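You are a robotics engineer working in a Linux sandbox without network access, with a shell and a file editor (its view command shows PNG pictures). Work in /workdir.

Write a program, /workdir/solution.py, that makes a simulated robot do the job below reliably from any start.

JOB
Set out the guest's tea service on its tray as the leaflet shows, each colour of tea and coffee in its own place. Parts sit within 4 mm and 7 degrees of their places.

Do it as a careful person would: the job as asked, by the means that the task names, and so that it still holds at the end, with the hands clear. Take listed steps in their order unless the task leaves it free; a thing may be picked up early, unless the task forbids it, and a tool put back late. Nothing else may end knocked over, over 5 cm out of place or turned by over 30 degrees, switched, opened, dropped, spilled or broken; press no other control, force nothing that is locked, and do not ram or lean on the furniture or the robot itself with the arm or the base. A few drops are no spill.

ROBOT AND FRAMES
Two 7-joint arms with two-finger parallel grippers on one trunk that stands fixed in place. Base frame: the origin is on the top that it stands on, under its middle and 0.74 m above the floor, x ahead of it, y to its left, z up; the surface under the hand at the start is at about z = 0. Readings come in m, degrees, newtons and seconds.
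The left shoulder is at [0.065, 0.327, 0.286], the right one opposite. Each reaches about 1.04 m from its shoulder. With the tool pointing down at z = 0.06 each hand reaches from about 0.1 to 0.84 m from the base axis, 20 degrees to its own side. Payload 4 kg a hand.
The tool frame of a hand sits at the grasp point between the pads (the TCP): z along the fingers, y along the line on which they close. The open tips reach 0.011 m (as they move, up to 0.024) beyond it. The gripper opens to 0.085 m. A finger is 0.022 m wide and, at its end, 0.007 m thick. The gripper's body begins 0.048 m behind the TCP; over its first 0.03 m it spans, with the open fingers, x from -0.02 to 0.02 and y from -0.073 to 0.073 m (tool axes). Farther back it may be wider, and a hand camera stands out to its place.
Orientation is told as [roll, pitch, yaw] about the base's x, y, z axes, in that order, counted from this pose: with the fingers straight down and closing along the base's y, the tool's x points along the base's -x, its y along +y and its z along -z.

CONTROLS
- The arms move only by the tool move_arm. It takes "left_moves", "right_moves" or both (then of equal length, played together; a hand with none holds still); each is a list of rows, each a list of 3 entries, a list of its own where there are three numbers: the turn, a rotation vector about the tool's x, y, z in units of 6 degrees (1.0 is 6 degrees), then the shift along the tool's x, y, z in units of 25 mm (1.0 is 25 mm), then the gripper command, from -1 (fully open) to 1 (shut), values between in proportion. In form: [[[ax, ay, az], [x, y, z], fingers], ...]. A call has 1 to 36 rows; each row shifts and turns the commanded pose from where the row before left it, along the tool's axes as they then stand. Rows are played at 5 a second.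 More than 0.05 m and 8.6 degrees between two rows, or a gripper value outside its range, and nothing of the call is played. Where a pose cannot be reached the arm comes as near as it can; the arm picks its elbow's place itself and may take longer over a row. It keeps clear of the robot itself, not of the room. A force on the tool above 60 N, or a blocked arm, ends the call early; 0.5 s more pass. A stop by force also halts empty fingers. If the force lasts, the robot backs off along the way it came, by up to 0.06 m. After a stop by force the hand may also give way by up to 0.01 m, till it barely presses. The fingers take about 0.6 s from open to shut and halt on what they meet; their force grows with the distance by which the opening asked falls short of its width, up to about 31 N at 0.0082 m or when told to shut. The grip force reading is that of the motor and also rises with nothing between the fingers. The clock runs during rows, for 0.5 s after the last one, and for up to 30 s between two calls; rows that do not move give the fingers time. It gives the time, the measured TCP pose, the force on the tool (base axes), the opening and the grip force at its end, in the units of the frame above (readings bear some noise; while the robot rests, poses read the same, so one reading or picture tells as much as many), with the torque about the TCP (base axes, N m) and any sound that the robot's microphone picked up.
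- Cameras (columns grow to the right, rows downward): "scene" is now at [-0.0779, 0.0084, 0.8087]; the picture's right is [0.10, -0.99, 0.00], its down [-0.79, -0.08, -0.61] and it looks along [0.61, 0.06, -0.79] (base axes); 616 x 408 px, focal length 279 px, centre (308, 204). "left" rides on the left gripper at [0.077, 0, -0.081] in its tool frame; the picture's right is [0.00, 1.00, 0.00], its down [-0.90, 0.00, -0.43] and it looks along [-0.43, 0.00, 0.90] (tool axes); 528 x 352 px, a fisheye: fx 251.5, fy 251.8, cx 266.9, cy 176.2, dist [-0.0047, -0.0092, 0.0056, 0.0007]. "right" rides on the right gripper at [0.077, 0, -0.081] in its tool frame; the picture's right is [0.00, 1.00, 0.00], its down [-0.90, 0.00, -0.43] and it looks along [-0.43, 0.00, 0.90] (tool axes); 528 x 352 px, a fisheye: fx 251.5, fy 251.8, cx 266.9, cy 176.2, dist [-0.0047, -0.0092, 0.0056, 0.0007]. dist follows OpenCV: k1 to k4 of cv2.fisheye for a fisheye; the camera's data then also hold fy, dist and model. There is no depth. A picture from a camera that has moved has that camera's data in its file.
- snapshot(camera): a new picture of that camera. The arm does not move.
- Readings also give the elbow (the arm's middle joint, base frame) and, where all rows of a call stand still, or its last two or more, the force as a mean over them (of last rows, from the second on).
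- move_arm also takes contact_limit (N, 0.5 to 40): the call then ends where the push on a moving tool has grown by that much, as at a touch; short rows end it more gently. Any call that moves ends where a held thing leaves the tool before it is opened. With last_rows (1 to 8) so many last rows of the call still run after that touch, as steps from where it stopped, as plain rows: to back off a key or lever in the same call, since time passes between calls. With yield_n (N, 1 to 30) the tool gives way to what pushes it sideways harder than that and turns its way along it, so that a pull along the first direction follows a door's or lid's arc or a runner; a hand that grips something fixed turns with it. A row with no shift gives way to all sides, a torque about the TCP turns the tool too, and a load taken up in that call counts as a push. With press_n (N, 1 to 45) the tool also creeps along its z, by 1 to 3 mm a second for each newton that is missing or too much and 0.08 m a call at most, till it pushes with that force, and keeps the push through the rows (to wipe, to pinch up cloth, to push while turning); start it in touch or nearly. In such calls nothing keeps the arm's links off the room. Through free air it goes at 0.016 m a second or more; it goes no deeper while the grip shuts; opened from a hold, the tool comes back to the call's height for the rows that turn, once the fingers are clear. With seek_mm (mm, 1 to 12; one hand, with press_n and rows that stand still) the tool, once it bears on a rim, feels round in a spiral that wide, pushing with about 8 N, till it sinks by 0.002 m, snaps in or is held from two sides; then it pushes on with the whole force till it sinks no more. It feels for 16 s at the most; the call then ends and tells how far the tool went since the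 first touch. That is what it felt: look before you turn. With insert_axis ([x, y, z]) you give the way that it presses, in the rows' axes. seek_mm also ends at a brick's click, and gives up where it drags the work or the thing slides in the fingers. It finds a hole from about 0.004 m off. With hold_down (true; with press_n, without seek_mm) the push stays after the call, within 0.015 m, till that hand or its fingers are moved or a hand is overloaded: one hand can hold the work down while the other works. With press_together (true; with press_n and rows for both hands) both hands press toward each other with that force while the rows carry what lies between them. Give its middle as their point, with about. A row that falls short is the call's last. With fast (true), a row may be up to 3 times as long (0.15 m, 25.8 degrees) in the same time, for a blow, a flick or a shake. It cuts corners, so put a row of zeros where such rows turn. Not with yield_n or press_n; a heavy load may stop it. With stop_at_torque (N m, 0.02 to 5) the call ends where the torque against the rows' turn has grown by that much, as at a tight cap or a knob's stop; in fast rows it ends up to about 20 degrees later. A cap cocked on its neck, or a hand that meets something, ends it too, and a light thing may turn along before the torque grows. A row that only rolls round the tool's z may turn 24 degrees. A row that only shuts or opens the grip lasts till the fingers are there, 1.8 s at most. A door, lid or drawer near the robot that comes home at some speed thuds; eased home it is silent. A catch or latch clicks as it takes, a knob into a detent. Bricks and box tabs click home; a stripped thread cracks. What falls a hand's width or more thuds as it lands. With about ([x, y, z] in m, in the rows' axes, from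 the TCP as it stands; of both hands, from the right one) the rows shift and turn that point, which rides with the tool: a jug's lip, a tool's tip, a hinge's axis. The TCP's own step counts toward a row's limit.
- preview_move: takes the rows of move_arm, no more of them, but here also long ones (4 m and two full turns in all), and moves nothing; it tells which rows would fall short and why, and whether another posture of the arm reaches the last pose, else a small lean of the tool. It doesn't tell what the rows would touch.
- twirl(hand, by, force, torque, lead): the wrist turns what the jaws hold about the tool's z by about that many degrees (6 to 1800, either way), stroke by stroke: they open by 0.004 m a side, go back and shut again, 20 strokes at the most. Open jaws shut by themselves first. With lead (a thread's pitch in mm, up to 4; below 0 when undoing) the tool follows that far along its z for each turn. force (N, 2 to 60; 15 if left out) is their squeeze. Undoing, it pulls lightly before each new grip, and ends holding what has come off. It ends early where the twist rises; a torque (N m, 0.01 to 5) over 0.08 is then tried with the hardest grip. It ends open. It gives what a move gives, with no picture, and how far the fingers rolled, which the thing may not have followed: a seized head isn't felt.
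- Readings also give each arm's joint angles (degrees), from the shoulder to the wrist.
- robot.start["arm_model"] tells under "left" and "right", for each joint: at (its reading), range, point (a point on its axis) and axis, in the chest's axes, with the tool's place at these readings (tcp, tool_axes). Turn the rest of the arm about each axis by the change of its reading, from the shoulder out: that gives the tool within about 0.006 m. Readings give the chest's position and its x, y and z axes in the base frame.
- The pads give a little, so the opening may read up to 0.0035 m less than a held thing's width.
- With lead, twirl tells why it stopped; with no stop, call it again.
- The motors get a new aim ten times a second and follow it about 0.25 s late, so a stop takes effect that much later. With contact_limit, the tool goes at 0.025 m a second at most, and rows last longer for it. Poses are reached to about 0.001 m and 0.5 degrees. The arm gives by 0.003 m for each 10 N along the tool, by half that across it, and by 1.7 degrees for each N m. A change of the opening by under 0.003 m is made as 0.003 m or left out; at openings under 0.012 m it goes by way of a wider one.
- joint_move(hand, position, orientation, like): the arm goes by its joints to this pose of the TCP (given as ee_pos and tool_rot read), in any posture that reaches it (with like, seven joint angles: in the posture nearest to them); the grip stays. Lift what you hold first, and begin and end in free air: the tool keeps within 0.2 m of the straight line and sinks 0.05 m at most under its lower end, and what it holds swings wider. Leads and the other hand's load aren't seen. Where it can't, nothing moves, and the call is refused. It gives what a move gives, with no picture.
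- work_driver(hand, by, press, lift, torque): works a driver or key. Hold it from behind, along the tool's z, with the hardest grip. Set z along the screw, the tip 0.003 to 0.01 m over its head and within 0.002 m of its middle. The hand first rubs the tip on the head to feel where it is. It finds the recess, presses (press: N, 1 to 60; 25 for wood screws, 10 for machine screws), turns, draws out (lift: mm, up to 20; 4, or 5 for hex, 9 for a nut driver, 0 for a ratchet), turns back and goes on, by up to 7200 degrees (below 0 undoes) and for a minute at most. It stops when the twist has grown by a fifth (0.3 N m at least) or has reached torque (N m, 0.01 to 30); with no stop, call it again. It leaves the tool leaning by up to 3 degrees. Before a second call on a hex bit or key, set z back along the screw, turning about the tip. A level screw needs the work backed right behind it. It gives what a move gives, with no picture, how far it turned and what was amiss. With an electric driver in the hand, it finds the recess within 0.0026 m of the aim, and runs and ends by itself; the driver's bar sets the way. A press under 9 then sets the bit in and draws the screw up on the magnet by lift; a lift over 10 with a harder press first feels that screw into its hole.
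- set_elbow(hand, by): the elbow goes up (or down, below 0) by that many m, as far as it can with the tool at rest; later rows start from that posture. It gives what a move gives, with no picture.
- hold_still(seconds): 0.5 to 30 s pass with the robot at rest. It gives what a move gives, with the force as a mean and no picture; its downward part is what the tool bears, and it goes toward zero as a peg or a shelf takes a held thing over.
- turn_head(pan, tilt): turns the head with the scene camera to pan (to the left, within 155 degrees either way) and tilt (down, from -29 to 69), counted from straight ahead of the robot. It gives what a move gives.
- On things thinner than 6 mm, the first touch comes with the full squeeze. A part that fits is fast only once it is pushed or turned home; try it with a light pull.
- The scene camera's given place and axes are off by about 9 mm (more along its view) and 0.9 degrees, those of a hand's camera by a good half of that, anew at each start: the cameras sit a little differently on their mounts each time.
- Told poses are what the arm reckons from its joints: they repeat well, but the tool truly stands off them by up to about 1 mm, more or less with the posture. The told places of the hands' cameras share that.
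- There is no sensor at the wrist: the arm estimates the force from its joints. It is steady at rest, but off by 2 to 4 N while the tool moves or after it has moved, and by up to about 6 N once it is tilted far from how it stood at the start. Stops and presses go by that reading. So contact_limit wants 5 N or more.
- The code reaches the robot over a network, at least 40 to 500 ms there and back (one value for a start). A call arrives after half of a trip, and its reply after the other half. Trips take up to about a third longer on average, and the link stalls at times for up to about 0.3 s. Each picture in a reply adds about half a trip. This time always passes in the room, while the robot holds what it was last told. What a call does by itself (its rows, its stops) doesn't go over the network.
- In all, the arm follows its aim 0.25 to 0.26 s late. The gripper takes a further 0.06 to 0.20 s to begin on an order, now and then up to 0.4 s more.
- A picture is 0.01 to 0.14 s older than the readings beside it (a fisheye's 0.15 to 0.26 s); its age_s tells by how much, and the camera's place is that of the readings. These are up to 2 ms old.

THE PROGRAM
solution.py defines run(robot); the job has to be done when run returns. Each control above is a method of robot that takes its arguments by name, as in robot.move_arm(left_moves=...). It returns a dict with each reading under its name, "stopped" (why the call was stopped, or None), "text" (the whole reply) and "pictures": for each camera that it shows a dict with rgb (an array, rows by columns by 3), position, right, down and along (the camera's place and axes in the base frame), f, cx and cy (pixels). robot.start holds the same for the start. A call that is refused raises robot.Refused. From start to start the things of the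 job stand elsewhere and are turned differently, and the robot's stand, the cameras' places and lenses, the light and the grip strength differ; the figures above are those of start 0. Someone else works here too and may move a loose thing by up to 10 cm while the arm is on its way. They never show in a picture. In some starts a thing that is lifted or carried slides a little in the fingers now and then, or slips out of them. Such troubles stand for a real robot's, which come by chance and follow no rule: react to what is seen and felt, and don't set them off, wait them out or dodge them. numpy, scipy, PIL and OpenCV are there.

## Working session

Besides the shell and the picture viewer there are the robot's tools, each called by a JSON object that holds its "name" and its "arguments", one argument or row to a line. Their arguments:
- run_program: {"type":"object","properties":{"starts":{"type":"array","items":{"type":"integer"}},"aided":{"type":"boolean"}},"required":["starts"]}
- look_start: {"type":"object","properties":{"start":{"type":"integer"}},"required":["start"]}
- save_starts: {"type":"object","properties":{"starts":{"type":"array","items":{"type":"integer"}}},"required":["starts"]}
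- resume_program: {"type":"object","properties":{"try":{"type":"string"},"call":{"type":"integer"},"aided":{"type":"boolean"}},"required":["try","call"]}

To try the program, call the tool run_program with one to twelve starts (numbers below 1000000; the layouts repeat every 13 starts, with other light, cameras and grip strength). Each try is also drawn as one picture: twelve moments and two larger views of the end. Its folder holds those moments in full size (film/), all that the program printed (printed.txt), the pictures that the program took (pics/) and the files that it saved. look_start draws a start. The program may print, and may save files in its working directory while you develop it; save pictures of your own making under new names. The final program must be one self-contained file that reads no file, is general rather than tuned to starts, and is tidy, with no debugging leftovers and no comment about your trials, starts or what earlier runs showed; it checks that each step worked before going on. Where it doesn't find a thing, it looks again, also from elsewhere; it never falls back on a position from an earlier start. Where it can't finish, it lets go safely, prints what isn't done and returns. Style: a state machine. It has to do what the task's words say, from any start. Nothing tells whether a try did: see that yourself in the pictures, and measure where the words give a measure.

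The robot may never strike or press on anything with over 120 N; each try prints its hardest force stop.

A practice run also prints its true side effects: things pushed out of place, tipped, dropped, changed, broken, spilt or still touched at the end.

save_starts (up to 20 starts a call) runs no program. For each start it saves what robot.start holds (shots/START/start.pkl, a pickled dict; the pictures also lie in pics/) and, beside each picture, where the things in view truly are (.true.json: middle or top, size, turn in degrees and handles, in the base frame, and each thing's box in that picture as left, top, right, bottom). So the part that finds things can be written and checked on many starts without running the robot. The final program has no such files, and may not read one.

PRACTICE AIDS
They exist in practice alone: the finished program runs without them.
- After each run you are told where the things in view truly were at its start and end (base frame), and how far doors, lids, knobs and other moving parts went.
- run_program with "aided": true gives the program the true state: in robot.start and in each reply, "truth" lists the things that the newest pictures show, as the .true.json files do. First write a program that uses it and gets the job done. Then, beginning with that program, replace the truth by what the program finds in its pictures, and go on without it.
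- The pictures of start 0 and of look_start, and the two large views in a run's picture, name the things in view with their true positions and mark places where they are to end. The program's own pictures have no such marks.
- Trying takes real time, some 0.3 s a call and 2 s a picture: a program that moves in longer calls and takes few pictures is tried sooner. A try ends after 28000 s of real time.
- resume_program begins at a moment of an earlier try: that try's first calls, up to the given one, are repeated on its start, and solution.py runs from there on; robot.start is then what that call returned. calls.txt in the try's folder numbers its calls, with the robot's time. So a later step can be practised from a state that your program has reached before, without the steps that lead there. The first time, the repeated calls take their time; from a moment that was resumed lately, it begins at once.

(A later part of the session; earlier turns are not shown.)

View /workdir/v/a.png

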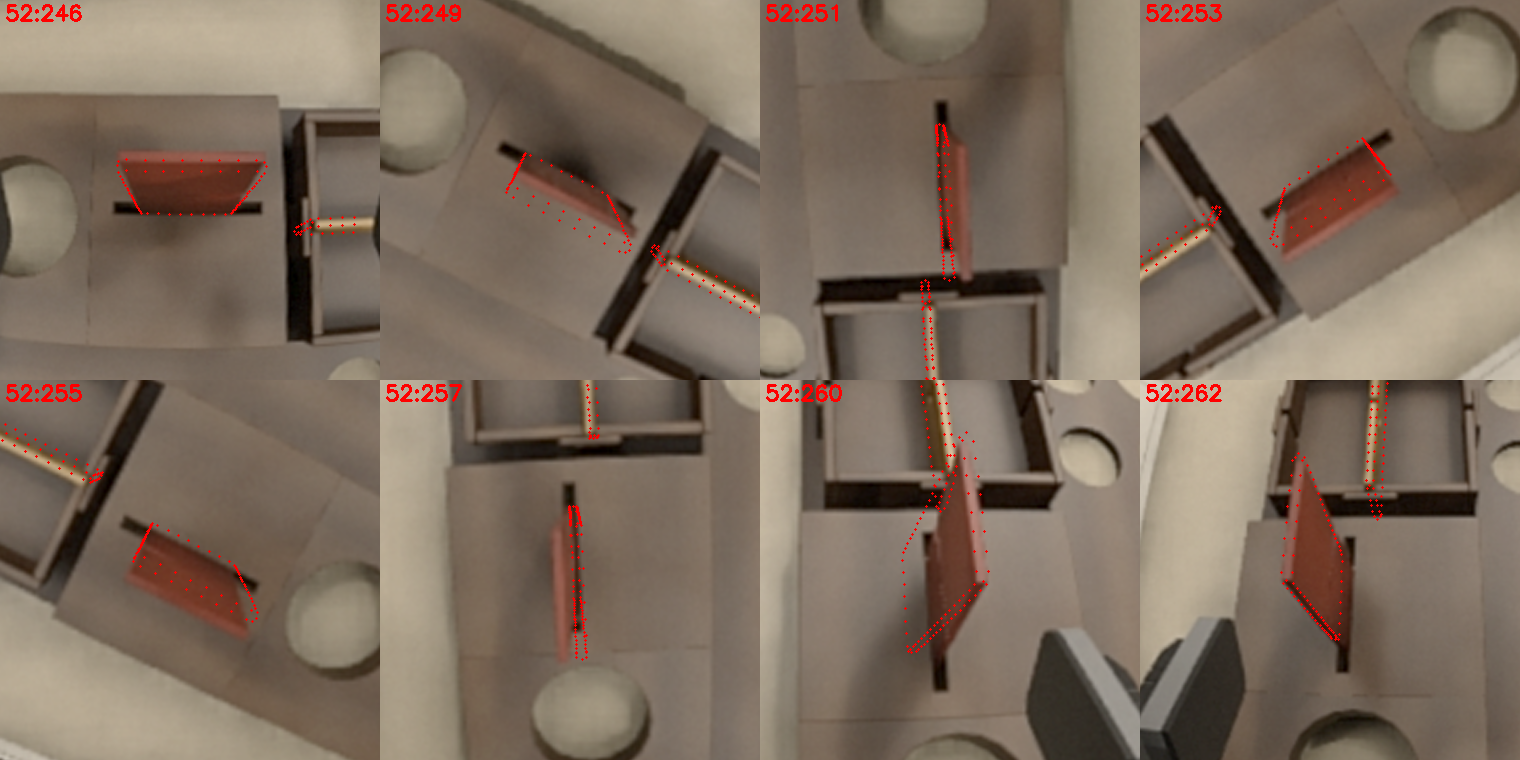

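```bash
cd /workdir && cat src/a_base.py src/b_shapes.py
```

```text
"""Sets out the guest's tea service on its tray, step by step as the leaflet shows."""

import copy
import itertools
from collections import Counter
from dataclasses import dataclass, replace
from enum import Enum, auto
from functools import lru_cache

import cv2
import numpy as np
from scipy import ndimage
from scipy.spatial.transform import Rotation

MM = 0.001
EX, EY, EZ = np.eye(3)
DOWN = np.diag([-1.0, 1.0, -1.0])


class Trouble(Exception):
    """A step did not go as planned."""


# --------------------------------------------------------------------------- geometry

def turn(vector):
    """The rotation matrix of a rotation vector."""
    return cv2.Rodrigues(np.asarray(vector, float))[0]


def turn_of(matrix):
    """The rotation vector of a rotation matrix."""
    return Rotation.from_matrix(matrix).as_rotvec()


def about(axis, degrees):
    return turn(np.asarray(axis, float) * np.radians(degrees))


def unit(v):
    return v / np.maximum(np.linalg.norm(v, axis=-1, keepdims=True), 1e-12)


def wrap(degrees, period=360.0):
    return (degrees + period / 2) % period - period / 2


def heading(v):
    return float(np.degrees(np.arctan2(v[1], v[0])))


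def angle_between(a, b):
    return float(np.degrees(np.arccos(np.clip(unit(a) @ unit(b), -1, 1))))


class Pose:
    """A rigid placement: origin p and axes R."""

    def __init__(self, p=(0, 0, 0), R=None):
        self.p = np.array(p, float)
        self.R = np.eye(3) if R is None else np.array(R, float)

    def __matmul__(self, other):
        return Pose(self.p + self.R @ other.p, self.R @ other.R)

    def __call__(self, points):
        return np.asarray(points) @ self.R.T + self.p

    @property
    def inverse(self):
        return Pose(-self.R.T @ self.p, self.R.T)

    @property
    def yaw(self):
        return heading(self.R[:, 0])

    @property
    def tilt(self):
        return angle_between(self.R[:, 2], EZ)

    def shifted(self, by):
        return Pose(self.p + by, self.R)

    def apart(self, other, points):
        """How far the points move, at the most, from this pose to the other."""
        return float(np.linalg.norm(self(points) - other(points), axis=1).max())

    def at_height(self, z):
        return Pose([self.p[0], self.p[1], z], self.R)

    def turned(self, vector, pivot):
        R = turn(vector)
        return Pose(pivot + R @ (self.p - pivot), R @ self.R)


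def level(x, y, z, yaw=0.0):
    return Pose([x, y, z], about(EZ, yaw))


def pointing(yaw, pitch=0.0):
    """Tool axes: fingers down, turned by yaw; a positive pitch swings the tips toward the camera's side."""
    return about(EZ, yaw) @ about(EY, pitch) @ DOWN


def lean_and_twist(R):
    """Splits tool axes into a lean from the vertical (a rotation vector) and the yaw before it."""
    lean = unit(np.cross(-EZ, R[:, 2])) * np.radians(angle_between(-EZ, R[:, 2]))
    return lean, heading((turn(-lean) @ R @ DOWN)[:, 0])


# --------------------------------------------------------------------------- shapes (given in mm)

def strokes(corners, spacing):
    """Points and tangents along the lines between pairs of corners."""
    points, tangents = [], []
    for a, b in corners:
        a, b = np.array(a, float) * MM, np.array(b, float) * MM
        count = max(1, int(np.linalg.norm(b - a) / spacing + 0.37))
        points.append(a + (b - a) * ((np.arange(count) + 0.5) / count)[:, None])
        tangents.append(np.tile(unit(b - a), (count, 1)))
    return np.vstack(points), np.vstack(tangents)


def circle(radius, z, spacing, centre=(0, 0)):
    """Points and tangents around a level circle."""
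    count = max(8, int(2 * np.pi * radius * MM / spacing))
    angles = np.arange(count) * 2 * np.pi / count
    out = np.c_[np.cos(angles), np.sin(angles), np.zeros(count)]
    return (out * radius + [*centre, z]) * MM, np.cross(EZ, out)


class Block:
    """A box between two corners; marks are lines that are printed on it."""

    def __init__(self, low, high, marks=()):
        self.middle = (np.array(low) + high) / 2 * MM
        self.half = (np.array(high) - low) / 2 * MM
        corners = list(itertools.product(*zip(low, high)))
        borders = [(corners[i], corners[i | bit]) for i in range(8) for bit in (1, 2, 4) if not i & bit]
        self.skin, self.lines = strokes(borders, 5 * MM)[0], strokes([*borders, *marks], 5 * MM)

    def distance(self, points):
        d = np.abs(points - self.middle) - self.half
        return np.linalg.norm(np.maximum(d, 0), axis=-1) + np.minimum(d.max(axis=-1), 0)

    def edges(self, eye):
        return self.lines


class Lathe:
    """A solid of revolution: a profile of (radius, height) from axis to axis.

    Its rings show as edges; its walls, and the bend between two of them, show only in outline."""

    def __init__(self, profile, rings, walls, bend=None):
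        profile = np.array(profile, float)
        self.start, self.step = profile[:-1] * MM, np.diff(profile, axis=0) * MM
        rings = [circle(*(profile[r] if isinstance(r, int) else r), 4.5 * MM) for r in rings]
        self.rings = [np.vstack(part) for part in zip(*rings)]
        self.skin = np.vstack([circle(r, z, 6 * MM)[0] for r, z in profile if r])
        self.walls = strokes([(profile[i], profile[i + 1]) for i in walls], 4 * MM) if walls else None
        self.bend = bend and (*circle(*profile[bend], 4.5 * MM), self.step[bend - 1:bend + 1])

    def distance(self, points):
        r, z = np.hypot(points[..., 0], points[..., 1])[..., None], points[..., 2:]
        a, b = r - self.start[:, 0], z - self.start[:, 1]
        dr, dz = self.step.T
        s = np.clip((a * dr + b * dz) / (dr * dr + dz * dz), 0, 1)
        size = np.sqrt(((a - s * dr) ** 2 + (b - s * dz) ** 2).min(axis=-1))
        crossings = ((b >= 0) != (b >= dz)) & ((b * dr - a * dz) * dz > 0)
        return np.where(crossings.sum(axis=-1) % 2, -size, size)

    def edges(self, eye):
        if self.walls is None:
            return self.rings
        (r, z), (dr, dz) = self.walls[0].T, self.walls[1].T
        cosine = (r + dr / dz * (eye[2] - z)) / max(np.hypot(eye[0], eye[1]), 1e-6)
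        points, tangents = [self.rings[0]], [self.rings[1]]
        for side in (-1, 1):
            angle = np.arctan2(eye[1], eye[0]) + side * np.arccos(np.clip(cosine, -1, 1))
            c, s, real = np.cos(angle), np.sin(angle), np.abs(cosine) < 0.95
            points.append(np.c_[r * c, r * s, z][real])
            tangents.append(np.c_[dr * c, dr * s, dz][real])
        if self.bend:
            ring, along, slopes = self.bend
            below, above = (((eye - ring) * (dz * np.cross(along, EZ) - dr * EZ)).sum(axis=1) for dr, dz in slopes)
            points.append(ring[below * above < 0])
            tangents.append(along[below * above < 0])
        return np.vstack(points), np.vstack(tangents)


class Tube:
    """A bent rod."""

    def __init__(self, path, radius):
        self.points, self.tangents = strokes(zip(path[:-1], path[1:]), 2.5 * MM)
        self.radius = radius * MM
        self.skin = np.vstack([self.edges(eye)[0] for eye in (EX, EY)])

    def distance(self, points):
        return np.linalg.norm(points[..., None, :] - self.points, axis=-1).min(axis=-1) - self.radius

    def edges(self, eye):
        side = unit(np.cross(self.tangents, eye - self.points)) * self.radius
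        return np.vstack([self.points + side, self.points - side]), np.vstack([self.tangents] * 2)


class Slabs:
    """A convex outline in (y, z), counterclockwise, drawn out between two values of x and mirrored across y = 0."""

    def __init__(self, span, outline, spacing):
        self.span, outline = np.array(span) * MM, np.array(outline, float)
        self.normals = unit(np.roll(outline, -1, axis=0) - outline)[:, ::-1] * [1, -1]
        self.offsets = (self.normals * outline).sum(axis=1) * MM
        self.corners = np.array([[(x, side * y, z) for x in span for y, z in outline] for side in (-1, 1)]) * MM
        n = len(outline)
        pairs = [(i, i + n) for i in range(n)] + [(k + i, k + (i + 1) % n) for k in (0, n) for i in range(n)]
        lines = [(half[i] / MM, half[j] / MM) for half in self.corners for i, j in pairs]
        self.skin = np.vstack([strokes(lines, spacing * MM)[0], *self.corners])

    def distance(self, points):
        flat = (np.c_[np.abs(points[:, 1]), points[:, 2]] @ self.normals.T - self.offsets).max(axis=1)
        along = np.maximum(self.span[0] - points[:, 0], points[:, 0] - self.span[1])
        return np.where((flat > 0) & (along > 0), np.hypot(flat, along), np.maximum(flat, along))


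class Solid:
    """A union of pieces in one frame; its colour is judged at the points of its core."""

    two_toned = False

    def __init__(self, *pieces, core=None):
        self.pieces = pieces
        self.skin = np.vstack([piece.skin for piece in pieces])
        self.middle = (self.skin.min(axis=0) + self.skin.max(axis=0)) / 2
        self.reach = np.linalg.norm(self.skin - self.middle, axis=1).max()
        spread = self.skin[np.linspace(0, len(self.skin) - 1, 40).astype(int)] - self.middle
        self.core = self.middle + spread * np.resize([0.25, 0.5, 0.75], 40)[:, None] if core is None else core

    def distance(self, points):
        return np.min([piece.distance(points) for piece in self.pieces], axis=0)

    def edges(self, eye):
        return [np.vstack(part) for part in zip(*(piece.edges(eye) for piece in self.pieces))]

    def hides(self, points, eye, slack=0.5 * MM):
        """Which of the points lie behind the solid, seen from eye."""
        ray = unit(eye - points)
        along = ((self.middle - points) * ray).sum(axis=1)
        miss = np.linalg.norm(points + along[:, None] * ray - self.middle, axis=1)
        hidden = np.zeros(len(points), bool)
        live = np.flatnonzero(miss < self.reach)
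        depth = np.maximum(along - self.reach, 1.2 * MM)
        for _ in range(14):
            if not live.size:
                break
            gap = self.distance(points[live] + depth[live, None] * ray[live])
            hidden[live] = gap < -slack
            depth[live] += np.maximum(gap + 1.2 * MM, 0.3 * depth[live].clip(max=8 * MM))
            live = live[(gap >= -slack) & (depth[live] < along[live] + self.reach)]
        return hidden

    def outline(self, eye):
        """Points and tangents of the edges that can be seen from eye."""
        points, tangents = self.edges(eye)
        seen = ~self.hides(points, eye)
        return points[seen], tangents[seen]


# The tray's frame: origin under its middle, x toward the guest (the saucers' side), y toward the tea box's side.
FLOOR, FRONT_DECK, REAR_DECK, BOX_TOP = 9.0, 15.0, 27.0, 34.0
BOX = (-71.0, 108.0)
CARD_SLOT = (-80.0, 10.0)
SAUCER_POCKETS = [(66.0, -108.0), (66.0, 2.0)]
BOTTLE_POCKETS = [(-75.0, -128.0), (-75.0, -62.0)]
CAPSULE_ROWS = {"milk pot": 4.0, "teal capsule": 52.0, "gold capsule": 100.0}
CAPSULE_COLUMNS = (86.0, 139.0)


class Tray(Solid):
    """The tray. Its outline runs so that, seen from above, the darker side of each edge is on the right."""

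    two_toned = True

    def __init__(self):
        x, y = BOX
        walls = [Block((x + a, y + b, 0), (x + c, y + d, BOX_TOP)) for a, b, c, d in
                 [(-52, -52, -45, 52), (45, -52, 52, 52), (-52, -52, 52, -45), (-52, 45, 52, 52)]]
        super().__init__(Block((-130, -170, 0), (130, 170, FLOOR)), Block((-19, -170, 0), (130, 170, FRONT_DECK)),
                         Block((-130, -170, 0), (-19, 51, REAR_DECK)), *walls)
        self.walls = Solid(*walls)
        pockets = [(centre, 29.0, FRONT_DECK) for centre in SAUCER_POCKETS]
        pockets += [(centre, 25.9, REAR_DECK) for centre in BOTTLE_POCKETS]
        pockets += [((row, column), 16.2 if name == "milk pot" else 19.2, FRONT_DECK)
                    for name, row in CAPSULE_ROWS.items() for column in CAPSULE_COLUMNS]
        self.rims = [np.vstack(part) for part in zip(*(circle(r, z, 5 * MM, centre) for centre, r, z in pockets))]
        u, v = CARD_SLOT
        self.slot = strokes([((u + 2.6 * s, v + 28 * s, REAR_DECK), (u + 2.6 * s, v - 28 * s, REAR_DECK)) for s in (-1, 1)]
                            + [((u - s, v + 31 * s, REAR_DECK), (u + s, v + 31 * s, REAR_DECK)) for s in (-1, 1)], 4 * MM)
        self.borders = strokes([((130, 165, FRONT_DECK), (130, -165, FRONT_DECK)),
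                                ((125, -170, FRONT_DECK), (-12, -170, FRONT_DECK)),
                                ((-25, -170, REAR_DECK), (-125, -170, REAR_DECK)),
                                ((-130, -165, REAR_DECK), (-130, 45, REAR_DECK)),
                                ((-12, 170, FRONT_DECK), (125, 170, FRONT_DECK))], 10 * MM)
        corners = [np.array([x + a, y + b, BOX_TOP]) for a, b in ((45, 45), (45, -45), (-45, -45), (-45, 45))]
        self.lips = strokes([(a + (b - a) * s, a + (b - a) * (s + 0.36))
                             for a, b in zip(corners, corners[1:] + corners[:1]) for s in (0.08, 0.56)], 4 * MM)

    def outline(self, eye):
        def facing(edge):
            return (unit(eye - edge[0]) * np.cross(edge[1], EZ)).sum(axis=1)

        floors = (np.c_[self.rims[0][:, :2], np.full(len(self.rims[0]), FLOOR * MM)], self.rims[1])
        chosen = [(self.rims, facing(self.rims) > 0.05), (floors, facing(self.rims) < -0.15),
                  (self.slot, slice(None)), (self.borders, facing(self.borders) > 0.03),
                  (self.lips, facing(self.lips) > 0.12)]
        points, tangents = (np.vstack([edge[k][keep] for edge, keep in chosen]) for k in (0, 1))
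        seen = points[:, 2] > (BOX_TOP - 1) * MM
        seen[~seen] = ~self.walls.hides(points[~seen], eye, slack=0.0)
        return points[seen], tangents[seen]


TRAY = Tray()

LOWER_DIVIDER = Solid(Block((-48.5, -1.5, 0), (48.5, 1.5, 32)))
UPPER_DIVIDER = Solid(Block((-48.5, -1.5, 0), (48.5, 1.5, 40)))
CARD = Solid(Block((-30, -2, 0), (30, 2, 85)))
LABELS = [np.array([(19, -16, z), (19, 16, z)]) @ about(EZ, yaw) for z in (18, 35.7) for yaw in (0, 90, 180, 270)]
CARTON = Solid(Block((-19, -19, 0), (19, 19, 50), LABELS))
CAPSULE = Solid(Lathe([(0, 0), (18.1, 0), (18.1, 1), (14.9, 1), (13.4, 22.8), (5.8, 28.5), (0, 28.5)],
                      rings=[2, 4, 5], walls=[3, 4]))
MILK_POT = Solid(Lathe([(0, 0), (13.6, 0), (16.3, 25), (18.4, 25), (18.4, 26), (0, 26)],
                       rings=[1, 4, (16.3, 26), (13.8, 26)], walls=[1]))
BOTTLE = Solid(Lathe([(0, 0), (25.2, 0), (25.2, 85), (12.1, 113), (12.1, 119), (14.5, 119), (14.5, 132), (0, 132)],
                     rings=[1, 5, 6, (25.2, 32.5), (25.2, 73)], walls=[1, 2, 5]))
SAUCER = Solid(Lathe([(0, 0), (28, 0), (28, 8.3), (52.2, 17), (52.2, 20), (19.9, 12), (19.9, 9), (0, 9)],
                     rings=[4, 5], walls=[]))
CUP_BODY = Solid(Lathe([(0, 0), (17.6, 0), (26.3, 15), (29.2, 56), (26.1, 56), (23.3, 16), (15, 4), (0, 4)],
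                       rings=[1, 3, 4], walls=[1, 2], bend=2))
HANDLE = Solid(Tube([(27, 0, 47), (37, 0, 47), (42, 0, 41), (42, 0, 27), (37, 0, 21), (25, 0, 21)], 3))
CUP = Solid(*CUP_BODY.pieces, *HANDLE.pieces)
CASE = Solid(Block((-120, -85, 0), (120, 85, 60)))
BOOKLET = Solid(Block((-26, -8, 0), (26, 8, 81)), core=strokes([((-22, 0, 81), (22, 0, 81))], 3 * MM)[0])
BEAKER = Solid(Lathe([(0, 0), (26, 0), (25.5, 77), (0, 77)], rings=[1, 2], walls=[1]), core=circle(14, 77, 6 * MM)[0])
HOLDER = Solid(Block((-22, -7, 0), (22, 7, 10)))
LEAFLET = Solid(Block((-297, -216, -1), (0, 216, 0)))
LEAFLET_STAND = Solid(Block((-305, -224, -15), (5, 224, 5)))
MAT = 9 * MM
```

```bash
cd /workdir && cat src/c_arm.py src/d_vision.py
```

```text
# --------------------------------------------------------------------------- the arms

FULL_OPEN = 0.0852
STILL = [0.0, 0.0, 0.0]
TOUCH = 6.0
WRIST = 0.31
CAMERA = np.array([0.077, 0.0, -0.081])
GAZE = np.array([-0.43, 0.0, 0.903])

# Edges of the fully open pads in the tool's frame; the hand camera has the darker side of each on its right.
PAD_LINES = np.array([((7.8, 46.1, 6.5), (10.7, 44.1, -25.7)), ((10.6, 49.4, -24.4), (8.6, 51.0, -1.6)),
                      ((11.0, 44.8, -28.6), (11.0, 48.2, -28.3)), ((-10.3, 42.2, -18.3), (-7.7, 41.2, 4.4))])
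PAD_EDGES = strokes([*PAD_LINES, *PAD_LINES[:, ::-1] * [1, -1, 1]], 1.5 * MM)


def tip_reach(opening):
    """How far the finger tips reach beyond the TCP at an opening, both in mm."""
    return float(np.interp(opening, [12, 25, 40, 60, 85.2], [24.5, 24.0, 22.4, 18.8, 11.1]))


@lru_cache(maxsize=None)
def hand(opening, closing_to=None):
    """The hand in the tool's frame at an opening (mm); with closing_to, the tips reach as far as they then will."""
    tip, half = tip_reach(closing_to or opening), opening / 2
    elbow = 64 + 0.22 * half
    return Solid(
        Slabs((-11, 11), [(half, tip), (half, tip - 6), (half + 7, tip - 6), (half + 7, tip)], 4),
        Slabs((-11, 11), [(half, tip - 6), (half, tip - 38), (half + 13.5, tip - 38), (half + 13.5, tip - 6)], 5),
        Slabs((-19, 19), [(half, tip - 38), (5, -88), (elbow, -88), (elbow, tip - 92), (half + 27, tip - 45),
                          (half + 13.5, tip - 38)], 9),
        Slabs((-20, 20), [(0, -47), (0, -80), (42, -80), (22, -47)], 12),
        Slabs((-57, 45), [(0, -77), (0, -300), (45, -300), (45, -77)], 20),
        Slabs((45, 102), [(0, -74), (0, -135), (25, -135), (25, -74)], 14))


class Chain:
    """The kinematics of one arm."""

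    def __init__(self, model, chest):
        self.zero = np.radians(model["at"])
        self.limits = np.array(model["range"], float)
        self.points = np.array(model["point"]) + chest
        self.axes = unit(np.array(model["axis"], float))
        axes = Rotation.from_matrix(np.array(model["tool_axes"]).T).as_matrix()
        self.tool = Pose(np.array(model["tcp"]) + chest, axes)
        self.shoulder = np.array([*self.points[0][:2], self.points[1][2]])
        self.sense = float(np.sign(self.axes[0][2]))

    def forward(self, q):
        """The tool's pose, and the points and axes of the joints, at joint angles q (radians)."""
        R, t, points, axes = np.eye(3), np.zeros(3), [], []
        for point, axis, angle in zip(self.points, self.axes, q - self.zero):
            points.append(R @ point + t)
            axes.append(R @ axis)
            step = turn(axis * angle)
            t = t + R @ (point - step @ point)
            R = R @ step
        return Pose(t, R) @ self.tool, np.array(points), np.array(axes)

    def links(self, joints):
        """Points along the arm's links at these joint angles (degrees)."""
        points = self.forward(np.radians(joints))[1]
        return np.vstack([np.linspace(points[a], points[b], 12) for a, b in ((1, 3), (3, 5), (5, 6))])

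    def posture(self, pose, margin=4.0):
        """Joint angles (degrees) with the elbow up that put the tool at pose, or None."""
        wrist = pose.p - WRIST * pose.R[:, 2] - self.shoulder
        if not 0.29 < np.linalg.norm(wrist) < 0.728:
            return None
        q = np.radians([0.0, 35.0, 0.0, 75.0, 0.0, 70.0, 0.0])
        q[0] = self.sense * np.radians(wrap(heading(wrist) - heading(self.forward(q)[0].p - self.shoulder)))
        tool, _, axes = self.forward(q)
        q[6] = np.radians(wrap(heading(pose.R[:, 1]) - heading(tool.R[:, 1]))) * np.sign(axes[6][2])
        free = [0, 1, 3, 4, 5, 6]
        for _ in range(30):
            tool, points, axes = self.forward(q)
            error = np.r_[pose.p - tool.p, 0.3 * cv2.Rodrigues(pose.R @ tool.R.T)[0].ravel()]
            if np.linalg.norm(error) < 0.5 * MM:
                q = wrap(np.degrees(q))
                room = np.minimum(q - self.limits[:, 0], self.limits[:, 1] - q)
                return q if room.min() > margin and room[6] > 3 * margin and q[3] > 14 else None
            J = np.r_[np.cross(axes, tool.p - points).T, 0.3 * axes.T][:, free]
            step = np.linalg.solve(J.T @ J + 1e-5 * np.eye(6), J.T @ error)
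            q[free] += step * min(1.0, 0.5 / np.abs(step).max())
        return None


class Rig:
    """The robot and its latest readings."""

    def __init__(self, robot):
        self.robot = robot
        self.readings = dict(robot.start)

    def call(self, control, **arguments):
        try:
            reply = getattr(self.robot, control)(**arguments)
        except self.robot.Refused as refusal:
            raise Trouble(f"{control} was refused: {refusal}") from None
        self.readings.update(reply)
        return reply


class Arm:
    """One arm with its gripper and its hand camera.

    aimed and asked are the pose and the opening last commanded; mount is the camera's pose in the tool's frame."""

    def __init__(self, rig, side):
        self.rig, self.side = rig, side
        self.chain = Chain(rig.readings["arm_model"][side], np.array(rig.readings["chest position"]))
        self.aimed, self.asked = self.pose, FULL_OPEN
        self.mount, self.cast, self.calibrated = None, np.zeros(2), False
        self.home = Pose([0.36, np.copysign(0.55, self.chain.shoulder[1]), 0.38],
                         pointing(180 + np.copysign(35, self.chain.shoulder[1])))
        self.parked_partner = self.chain.links(self.chain.posture(self.home)) * [1, -1, 1]

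    def reading(self, name):
        return self.rig.readings[f"{self.side}_{name}"]

    @property
    def pose(self):
        return Pose(self.reading("ee_pos"),
                    Rotation.from_euler("xyz", self.reading("tool_rot"), degrees=True).as_matrix() @ DOWN)

    @property
    def joints(self):
        return np.array(self.reading("joint angles"))

    @property
    def opening(self):
        return self.reading("opening")

    @property
    def grip(self):
        return float(np.clip(1 - 2 * self.asked / FULL_OPEN, -1, 1))

    @property
    def holding(self):
        return self.opening - self.asked > 1 * MM

    def play(self, poses, rest=0, **options):
        """Runs the tool through poses, one to a row, then rests; tells why it was stopped, if it was."""
        poses = list(poses)
        while True:
            batch, poses = poses[:33], poses[33:]
            rows, last = [], self.aimed
            for pose in batch:
                step = last.inverse @ pose
                rows.append([(np.degrees(turn_of(step.R)) / 6).tolist(), (step.p / 0.025).tolist(), self.grip])
                last = pose
            if not poses:
                rows += [[STILL, STILL, self.grip]] * rest
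            reply = self.rig.call("move_arm", **{f"{self.side}_moves": rows}, **options)
            stopped = reply["stopped"] or ("out of reach" if "out of reach" in reply["text"] else None)
            self.aimed = self.pose if stopped else last
            if stopped or not poses:
                return stopped

    def line(self, start, end, joints, pace):
        """Poses along a straight line, turning the way round that keeps the wrist off its stop."""
        (lean0, twist0), (lean1, twist1) = lean_and_twist(start.R), lean_and_twist(end.R)
        spin = wrap(twist1 - twist0)
        if abs(spin) > 3 or np.linalg.norm(end.p - start.p) > 0.05:
            goal = self.chain.posture(end, margin=0)
            if goal is not None:
                swing = heading(end.p - self.chain.shoulder) - heading(start.p - self.chain.shoulder)
                excess = wrap(swing) + self.chain.sense * (goal[6] - joints[6]) - spin
                spin += np.copysign(360, excess) * (abs(excess) > 270)
                joints = goal
        count = max(np.linalg.norm(end.p - start.p) / pace,
                    (abs(spin) + np.degrees(np.linalg.norm(lean1 - lean0))) / 8)
        steps = np.ones(1) if count <= 1 else np.r_[0.5, np.ones(int(np.ceil(count - 1))), 0.5]
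        return [Pose(start.p + s * (end.p - start.p), turn(lean0 + s * (lean1 - lean0)) @ pointing(twist0 + s * spin))
                for s in np.cumsum(steps) / steps.sum()], joints

    def off(self, goal):
        """How far the finger tips stand from where they would at goal."""
        return self.pose.apart(goal, [(0, -0.04, 0.02), (0, 0.04, 0.02)])

    def go(self, *goals, pace=0.03, rest=1):
        """Moves through free air on straight lines, and checks that the tool has arrived."""
        poses, last, joints = [], self.aimed, self.joints
        for goal in goals:
            part, joints = self.line(last, goal, joints, pace)
            poses += part
            last = goal
        stopped = self.play(poses, rest)
        if not stopped and self.off(last) > 3 * MM:
            self.aimed = self.pose
            stopped = self.play(self.line(self.aimed, last, joints, pace)[0], rest)
        if stopped or self.off(last) > 6 * MM:
            self.aimed = self.pose
            raise Trouble(f"the {self.side} hand fell short: {stopped or 'it is held back'}")

    def feel(self, point, pace, force=TOUCH):
        """Shifts the tool toward the point until it touches something; tells how far short of the point it is."""
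        start = self.aimed
        way, length = unit(point - start.p), np.linalg.norm(point - start.p)
        steps = np.linspace(0, length, min(int(length / pace) + 2, 34))[1:]
        if self.play([start.shifted(way * step) for step in steps], rest=1, contact_limit=force):
            self.aimed = Pose(self.pose.p, start.R)
        return float(way @ (point - self.pose.p))

    def raised(self, pose, height):
        """The pose lifted to at least that height, drawn in and righted as far as the reach then asks."""
        (lean, twist), choices = lean_and_twist(pose.R), []
        for share in (1, 0.75, 0.5, 0.25, 0):
            high = Pose(pose.p, turn(share * lean) @ pointing(twist)).at_height(max(pose.p[2], height))
            wrist = high.p - WRIST * high.R[:, 2] - self.chain.shoulder
            beyond = np.hypot(*wrist[:2]) - np.sqrt(max(0.722 ** 2 - wrist[2] ** 2, 0.01))
            choices.append(high.shifted(-unit(wrist * [1, 1, 0]) * max(beyond, 0)))
            if np.linalg.norm(lean) < 0.1 or self.chain.posture(choices[-1], margin=1) is not None:
                return choices[-1]
        return choices[0]

    def sweep(self, goal):
        """The tool's poses on a swing to goal."""
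        posture = self.chain.posture(goal, margin=0)
        if posture is None:
            return []
        return [self.chain.forward(q)[0] for q in np.radians(np.linspace(self.joints, posture, 24))]

    def swing(self, goal, splits=2):
        """Goes to goal by the joints, which also brings the elbow back up; a swing that is refused goes in halves."""
        posture = self.chain.posture(goal, margin=0)
        if posture is None:
            raise Trouble(f"the {self.side} hand does not reach that far")
        angles = Rotation.from_matrix(goal.R @ DOWN).as_euler("xyz", degrees=True)
        try:
            self.rig.call("joint_move", hand=self.side, position=goal.p.tolist(), orientation=angles.tolist(),
                          like=posture.tolist())
        except Trouble:
            if not splits:
                raise
            for stage in (self.sweep(goal)[12], goal):
                self.swing(stage, splits - 1)
        self.aimed = goal
        if self.off(goal) > 4 * MM:
            self.aimed = self.pose
            raise Trouble(f"the {self.side} arm was stopped on its swing")

    def lift_elbow(self):
        self.rig.call("set_elbow", hand=self.side, by=0.2)

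    def open_to(self, width, rest=2):
        self.asked = float(np.clip(width, 0, FULL_OPEN))
        return self.play([], rest)

    def close_on(self, width, squeeze):
        """Closes the jaws by squeeze beyond the width that they meet; tells whether that is about the given one."""
        met = width
        for _ in range(3):
            self.open_to(met - squeeze, rest=3)
            if self.opening - self.asked > 0.6 * min(squeeze, 4 * MM):
                break
            met = self.opening - 1 * MM
        return self.holding and abs(self.opening - width) < 1.5 * MM + 0.15 * width

    def look(self):
        picture = self.rig.call("snapshot", camera=self.side)["pictures"][self.side]
        self.mount = self.mount or self.pose.inverse @ told_camera(picture)
        return View(picture, self)


# --------------------------------------------------------------------------- pictures

TONES = np.array([[1 / 3, 1.4, -0.6], [1 / 3, -1.4, -0.6], [1 / 3, 0.0, 1.2]], np.float32)
POCKET_HUE = np.array([0.065, -0.115])


@dataclass(frozen=True)
class Hue:
    """A colour: its palest and deepest tint as (log r/g, log b/g), and the spread about them.

    light: the brightness, as a share of a picture's usual one, that rules the colour out, and that fully suits it."""

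    pale: tuple
    deep: tuple
    spread: float
    light: tuple = (-1.0, 0.0)


WHITE = Hue((0.0, 0.02), (0.0, -0.02), 0.028, light=(0.3, 0.55))


def doubled(normals):
    """Directions with their angles doubled, so that opposite ones agree."""
    return np.c_[normals[:, 0] ** 2 - normals[:, 1] ** 2, 2 * normals[:, 0] * normals[:, 1]]


def told_camera(picture):
    """A camera's pose as its picture tells it: x to the right, y down, z along the view."""
    axes = np.array([picture[name] for name in ("right", "down", "along")], float)
    return Pose(picture["position"], Rotation.from_matrix(axes.T).as_matrix())


class View:
    """A picture of a hand camera. That rides on the arm's tool, so its pose is taken from there."""

    def __init__(self, picture, arm):
        rgb = np.asarray(picture["rgb"], np.float32)
        self.focal = np.array([picture["f"], picture.get("fy", picture["f"])])
        self.centre = np.array([picture["cx"], picture["cy"]])
        self.dist = picture["dist"] if picture.get("model") == "fisheye" else None
        self.tool, self.opening, self.cast = arm.pose, arm.opening, arm.cast
        self.tones = cv2.GaussianBlur(rgb, (0, 0), 0.7) @ TONES
        self.place(self.tool @ arm.mount, rough=not arm.calibrated)
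        dx, dy = (cv2.Sobel(self.tones, cv2.CV_32F, *order) / 8 for order in ((1, 0), (0, 1)))
        energy = (dx * dx + dy * dy).sum(axis=2)
        grain = float(np.sqrt(np.median(energy[60:260, 120:400])))
        floor = (1.5 * grain + 0.015 * self.tones[..., 0]) ** 2
        flow = np.dstack([(dx * dx - dy * dy).sum(axis=2), 2 * (dx * dy).sum(axis=2)])
        self.flow = cv2.GaussianBlur(flow / (energy + floor)[..., None], (0, 0), 0.8)
        soft = cv2.GaussianBlur(rgb, (0, 0), 1.2)
        logs = np.log(soft + 6)
        self.chroma, self.glare = logs[..., ::2] - logs[..., 1:2], soft.min(axis=2) > 225

    def likeness(self, hue, cells=...):
        """How like the hue the pixels are, from 0 to 1."""
        pale, deep, cast, (poor, good) = np.float32([hue.pale, hue.deep, self.cast, hue.light])
        apart = (self.chroma[cells] - cast) * ~self.glare[cells][..., None] - pale
        apart -= np.clip(apart @ (deep - pale) / np.sum((deep - pale) ** 2), 0, 1)[..., None] * (deep - pale)
        light = self.tones[..., 0][cells] / self.usual_light
        return (np.exp(-0.5 * (apart[..., 0] ** 2 + apart[..., 1] ** 2) / hue.spread ** 2)
                * np.clip((light - poor) / (good - poor), 0, 1))

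    def place(self, camera, rough=False):
        """Sets the camera's pose, and with it the pixels that the fingers and the picture's border block."""
        self.eye, self.axes = camera.p, camera.R.T
        height, width = self.tones.shape[:2]
        blocked = np.ones((height, width), np.uint8)
        blocked[4:-4, 4:-4] = 0
        if self.dist is not None:
            rows, columns = np.ogrid[:height, :width]
            blocked[np.hypot(columns - self.centre[0], rows - self.centre[1]) > self.focal[0]] = 1
        fingers, size = np.zeros_like(blocked), 37 if rough else 9
        for slabs in hand(round(self.opening / MM)).pieces[:4]:
            for corners in self.project(self.tool(slabs.corners)):
                cv2.fillConvexPoly(fingers, cv2.convexHull(corners.round().astype(np.int32)), 1)
        self.blocked = (blocked | cv2.dilate(fingers, np.ones((size, size), np.uint8))).astype(bool)
        self.usual_light = np.median(self.tones[..., 0][~self.blocked])

    def softened(self):
        """The view with wider edges, which a rough guess of an outline still meets."""
        view = copy.copy(self)
        view.flow = cv2.GaussianBlur(self.flow, (0, 0), 1.8)
        return view

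    def project(self, points):
        local = (np.asarray(points) - self.eye) @ self.axes.T
        if self.dist is None:
            return self.centre + self.focal * local[..., :2] / np.maximum(local[..., 2:], 1e-3)
        side = np.maximum(np.hypot(local[..., 0], local[..., 1]), 1e-12)
        angle = np.arctan2(side, local[..., 2]).clip(max=1.4)
        bent = angle * np.polyval([*self.dist[::-1], 1.0], angle * angle)
        return self.centre + self.focal * local[..., :2] * (bent / side)[..., None]

    def cells(self, pixels):
        """Row and column of each pixel, kept inside the picture."""
        height, width = self.blocked.shape
        return ((pixels[..., 1] + 0.5).astype(int).clip(0, height - 1),
                (pixels[..., 0] + 0.5).astype(int).clip(0, width - 1))

    def sees(self, points):
        return ~self.blocked[self.cells(self.project(points))]

    def trace(self, points, tangents):
        """Where edge points show, their normals there, and the pixels they move across per metre of shift."""
        pixels = self.project(points)
        slopes = (self.project(points[:, None] + 1e-5 * np.eye(3)) - pixels[:, None]) / 1e-5
        normals = unit(np.einsum("nk,nki->ni", tangents, slopes))[:, ::-1] * [-1, 1]
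        return pixels, normals, np.einsum("nki,ni->nk", slopes, normals)

    def nearest_edges(self, pixels, normals, span, two_toned=False, masked=True):
        """The offset along each normal to the best edge within span pixels, and whether there is one.

        With two_toned, only edges count that get darker along the normal; with masked, none on the fingers."""
        steps = np.arange(-span - 1.5, span + 1.6, 0.5)
        grid = (pixels[:, None] + normals[:, None] * steps[:, None]).astype(np.float32)
        tones = cv2.remap(self.tones, grid[..., 0], grid[..., 1], cv2.INTER_CUBIC)
        change = tones[:, :-2] - tones[:, 2:]
        strength = change[..., 0] if two_toned else np.linalg.norm(change, axis=2)
        before, here, after = strength[:, :-2], strength[:, 1:-1], strength[:, 2:]
        steps, grid = steps[2:-2], grid[:, 2:-2]
        cells = self.cells(grid)
        aligned = (self.flow[cells] * doubled(normals)[:, None]).sum(axis=2)
        merit = (np.sqrt(here.clip(0)) * (here >= before) * (here > after) * (aligned > 0.25)
                 * ~(self.blocked[cells] & masked) * np.exp(-0.8 * (steps / span) ** 2))
        best, rows = merit.argmax(axis=1), np.arange(len(pixels))
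        a, b, c = before[rows, best], here[rows, best], after[rows, best]
        return steps[best] + 0.25 * (a - c) / np.minimum(a - 2 * b + c, -1e-9), merit[rows, best] > 0


def unhidden(points, view, others):
    """Which of the points neither the fingers nor the others (pairs of solid and pose) hide."""
    seen = view.sees(points)
    for other, place in others:
        inverse = place.inverse
        seen[seen] = ~other.hides(inverse(points[seen]), inverse(view.eye), slack=-1 * MM)
    return seen


def visible_outline(solid, pose, view, others=()):
    """Points and tangents of the solid's edges that show in the view."""
    points, tangents = solid.outline(pose.inverse(view.eye))
    points, tangents = pose(points), tangents @ pose.R.T
    seen = unhidden(points, view, others)
    return points[seen], tangents[seen]


def agreement(solid, pose, view, shifts, most=70):
    """For each shift of the pose: the summed agreement of outline and picture, and how much of the outline shows."""
    points, tangents = solid.outline(pose.inverse(view.eye))
    pick = np.linspace(0, len(points) - 1, min(most, len(points))).astype(int)
    points, tangents = pose(points[pick]), tangents[pick] @ pose.R.T
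    _, normals, _ = view.trace(points, tangents)
    results = []
    for first in range(0, len(shifts), 500):
        cells = view.cells(view.project(points + shifts[first:first + 500, None]))
        seen = ~view.blocked[cells]
        fits = (view.flow[cells] * doubled(normals)).sum(axis=2)
        results.append([(fits * seen).mean(axis=1), seen.mean(axis=1)])
    return np.hstack(results)


def grid(half_x, half_y, step, heights=(0.0,)):
    xs, ys = (np.arange(-int(half / step), int(half / step) + 1) * step for half in (half_x, half_y))
    return np.array(list(itertools.product(xs, ys, heights)))


def robust_solve(J, offsets, scale, stiffness, drift, weights=1.0):
    """The step that best explains the offsets (pixels), held back toward where the unknowns began."""
    step = np.zeros(J.shape[1])
    for _ in range(5):
        w = weights / (1 + ((offsets - J @ step) / scale) ** 2)
        step = np.linalg.solve((J.T * w) @ J + np.diag(stiffness), (J.T * w) @ offsets - stiffness * drift)
    return step


@dataclass
class Fit:
    pose: Pose
    support: float
    count: int


def align(solid, pose, views, slack, spans=(4, 2.5, 1.5, 1.5), others=(), axes=np.eye(3), pivot=None, focus=None):
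    """Moves the solid until its outline lies on the pictures' edges.

    slack tells how freely it may shift along (mm) and turn about (degrees) the given axes, through pivot.
    With focus, edges near that point count most."""
    slack = np.maximum(np.r_[np.array(slack[:3]) * MM, np.radians(slack[3:])], 1e-7)
    pivot = pose(solid.middle) if pivot is None else pivot
    drift, support, count = np.zeros(6), 0.0, 0
    for span in spans:
        rows, offsets, weights, count = [], [], [], 0
        for view in views:
            points, tangents = visible_outline(solid, pose, view, others)
            if len(points) < 5:
                continue
            pixels, normals, slopes = view.trace(points, tangents)
            offset, found = view.nearest_edges(pixels, normals, span, solid.two_toned)
            rows.append(np.c_[slopes @ axes, np.cross(points - pivot, slopes) @ axes][found])
            offsets.append(offset[found])
            distance = np.linalg.norm(points[found] - focus, axis=1) if focus is not None else 0 * offset[found]
            weights.append(1 / (1 + (distance / 0.07) ** 2))
            count += len(points)
        if not rows or sum(map(len, rows)) < 8:
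            return Fit(pose, 0.0, count)
        J, offsets = np.vstack(rows), np.concatenate(offsets)
        step = robust_solve(J, offsets, max(0.5, span / 3), 1 / slack ** 2, drift, np.concatenate(weights))
        support = float((np.abs(offsets - J @ step) < 1.0).sum() / count)
        pose = pose.turned(axes @ step[3:], pivot).shifted(axes @ step[:3])
        pivot, drift = pivot + axes @ step[:3], drift + step
    return Fit(pose, support, count)


def seek_tray(views, near, reach, spread):
    """The level pose, within reach (m, x and y) and spread (degrees) of near, at which the tray shows best."""
    distance = min(np.linalg.norm(view.eye - near.p) for view in views)
    shifts, guesses = grid(*reach, 0.003 + 0.004 * distance), []
    for yaw in range(-spread, spread + 1, 2 if distance < 0.6 else 4):
        pose = level(*near.p, near.yaw + yaw)
        scores = np.mean([agreement(TRAY, pose, view, shifts, 150)[0] for view in views], axis=0)
        guesses.append((scores.max(), pose.shifted(shifts[scores.argmax()])))
    return max(guesses, key=lambda pair: pair[0])


def calibrate(views, mount, tray, known):
    """Refines a hand camera's pose in the tool's frame from pictures of the tray and the open pads.

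    The tray's pose is refined with it, unless that is known."""
    drift = np.zeros(9)
    stiffness = 1 / np.r_[[8 * MM] * 3, [0.015] * 3, [0.05 * MM if known else 1.0] * 3] ** 2
    for span, on_pads in ((12, 0), (12, 0), (9, 0), (7, 0), (5, 0), (3, 0), (3, 6), (3, 4), (2, 2.5), (1.5, 2), (1.5, 1.5)):
        rows, offsets, count = [], [], 0
        for view in views:
            outlines = [(*visible_outline(TRAY, tray, view), span, True),
                        (view.tool(PAD_EDGES[0]), PAD_EDGES[1] @ view.tool.R.T, on_pads, False)]
            for points, tangents, reach, of_tray in outlines:
                if len(points) < 5 or not reach:
                    continue
                pixels, normals, slopes = view.trace(points, tangents)
                offset, found = view.nearest_edges(pixels, normals, reach, True, masked=of_tray)
                moved = np.c_[slopes[:, :2], np.cross(points - tray.p, slopes)[:, 2]] * of_tray
                rows.append(np.c_[-slopes @ view.axes.T, -np.cross(points - view.eye, slopes) @ view.axes.T, moved][found])
                offsets.append(offset[found])
                count += len(points)
        if count < 100:
            return mount, Fit(tray, 0.0, count)
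        J, offsets = np.vstack(rows), np.concatenate(offsets)
        step = robust_solve(J, offsets, max(0.5, span / 4, on_pads / 3), stiffness, drift)
        mount, drift = mount @ Pose(step[:3], turn(step[3:6])), drift + step
        tray = tray.turned(step[8] * EZ, tray.p).shifted([*step[6:8], 0])
        for view in views:
            view.place(view.tool @ mount)
    return mount, Fit(tray, float((np.abs(offsets - J @ step) < 1.0).sum() / count), count)


def colour_cast(views, tray):
    """A camera's colour cast, from the pale floors of the tray's pockets."""
    centres = SAUCER_POCKETS + [(row, column) for row in CAPSULE_ROWS.values() for column in CAPSULE_COLUMNS]
    points = tray(np.vstack([circle(6, FLOOR, MM, centre)[0] for centre in centres]))
    samples = [view.chroma[view.cells(view.project(points[view.sees(points)]))] for view in views]
    return np.median(np.vstack(samples), axis=0) - POCKET_HUE
```

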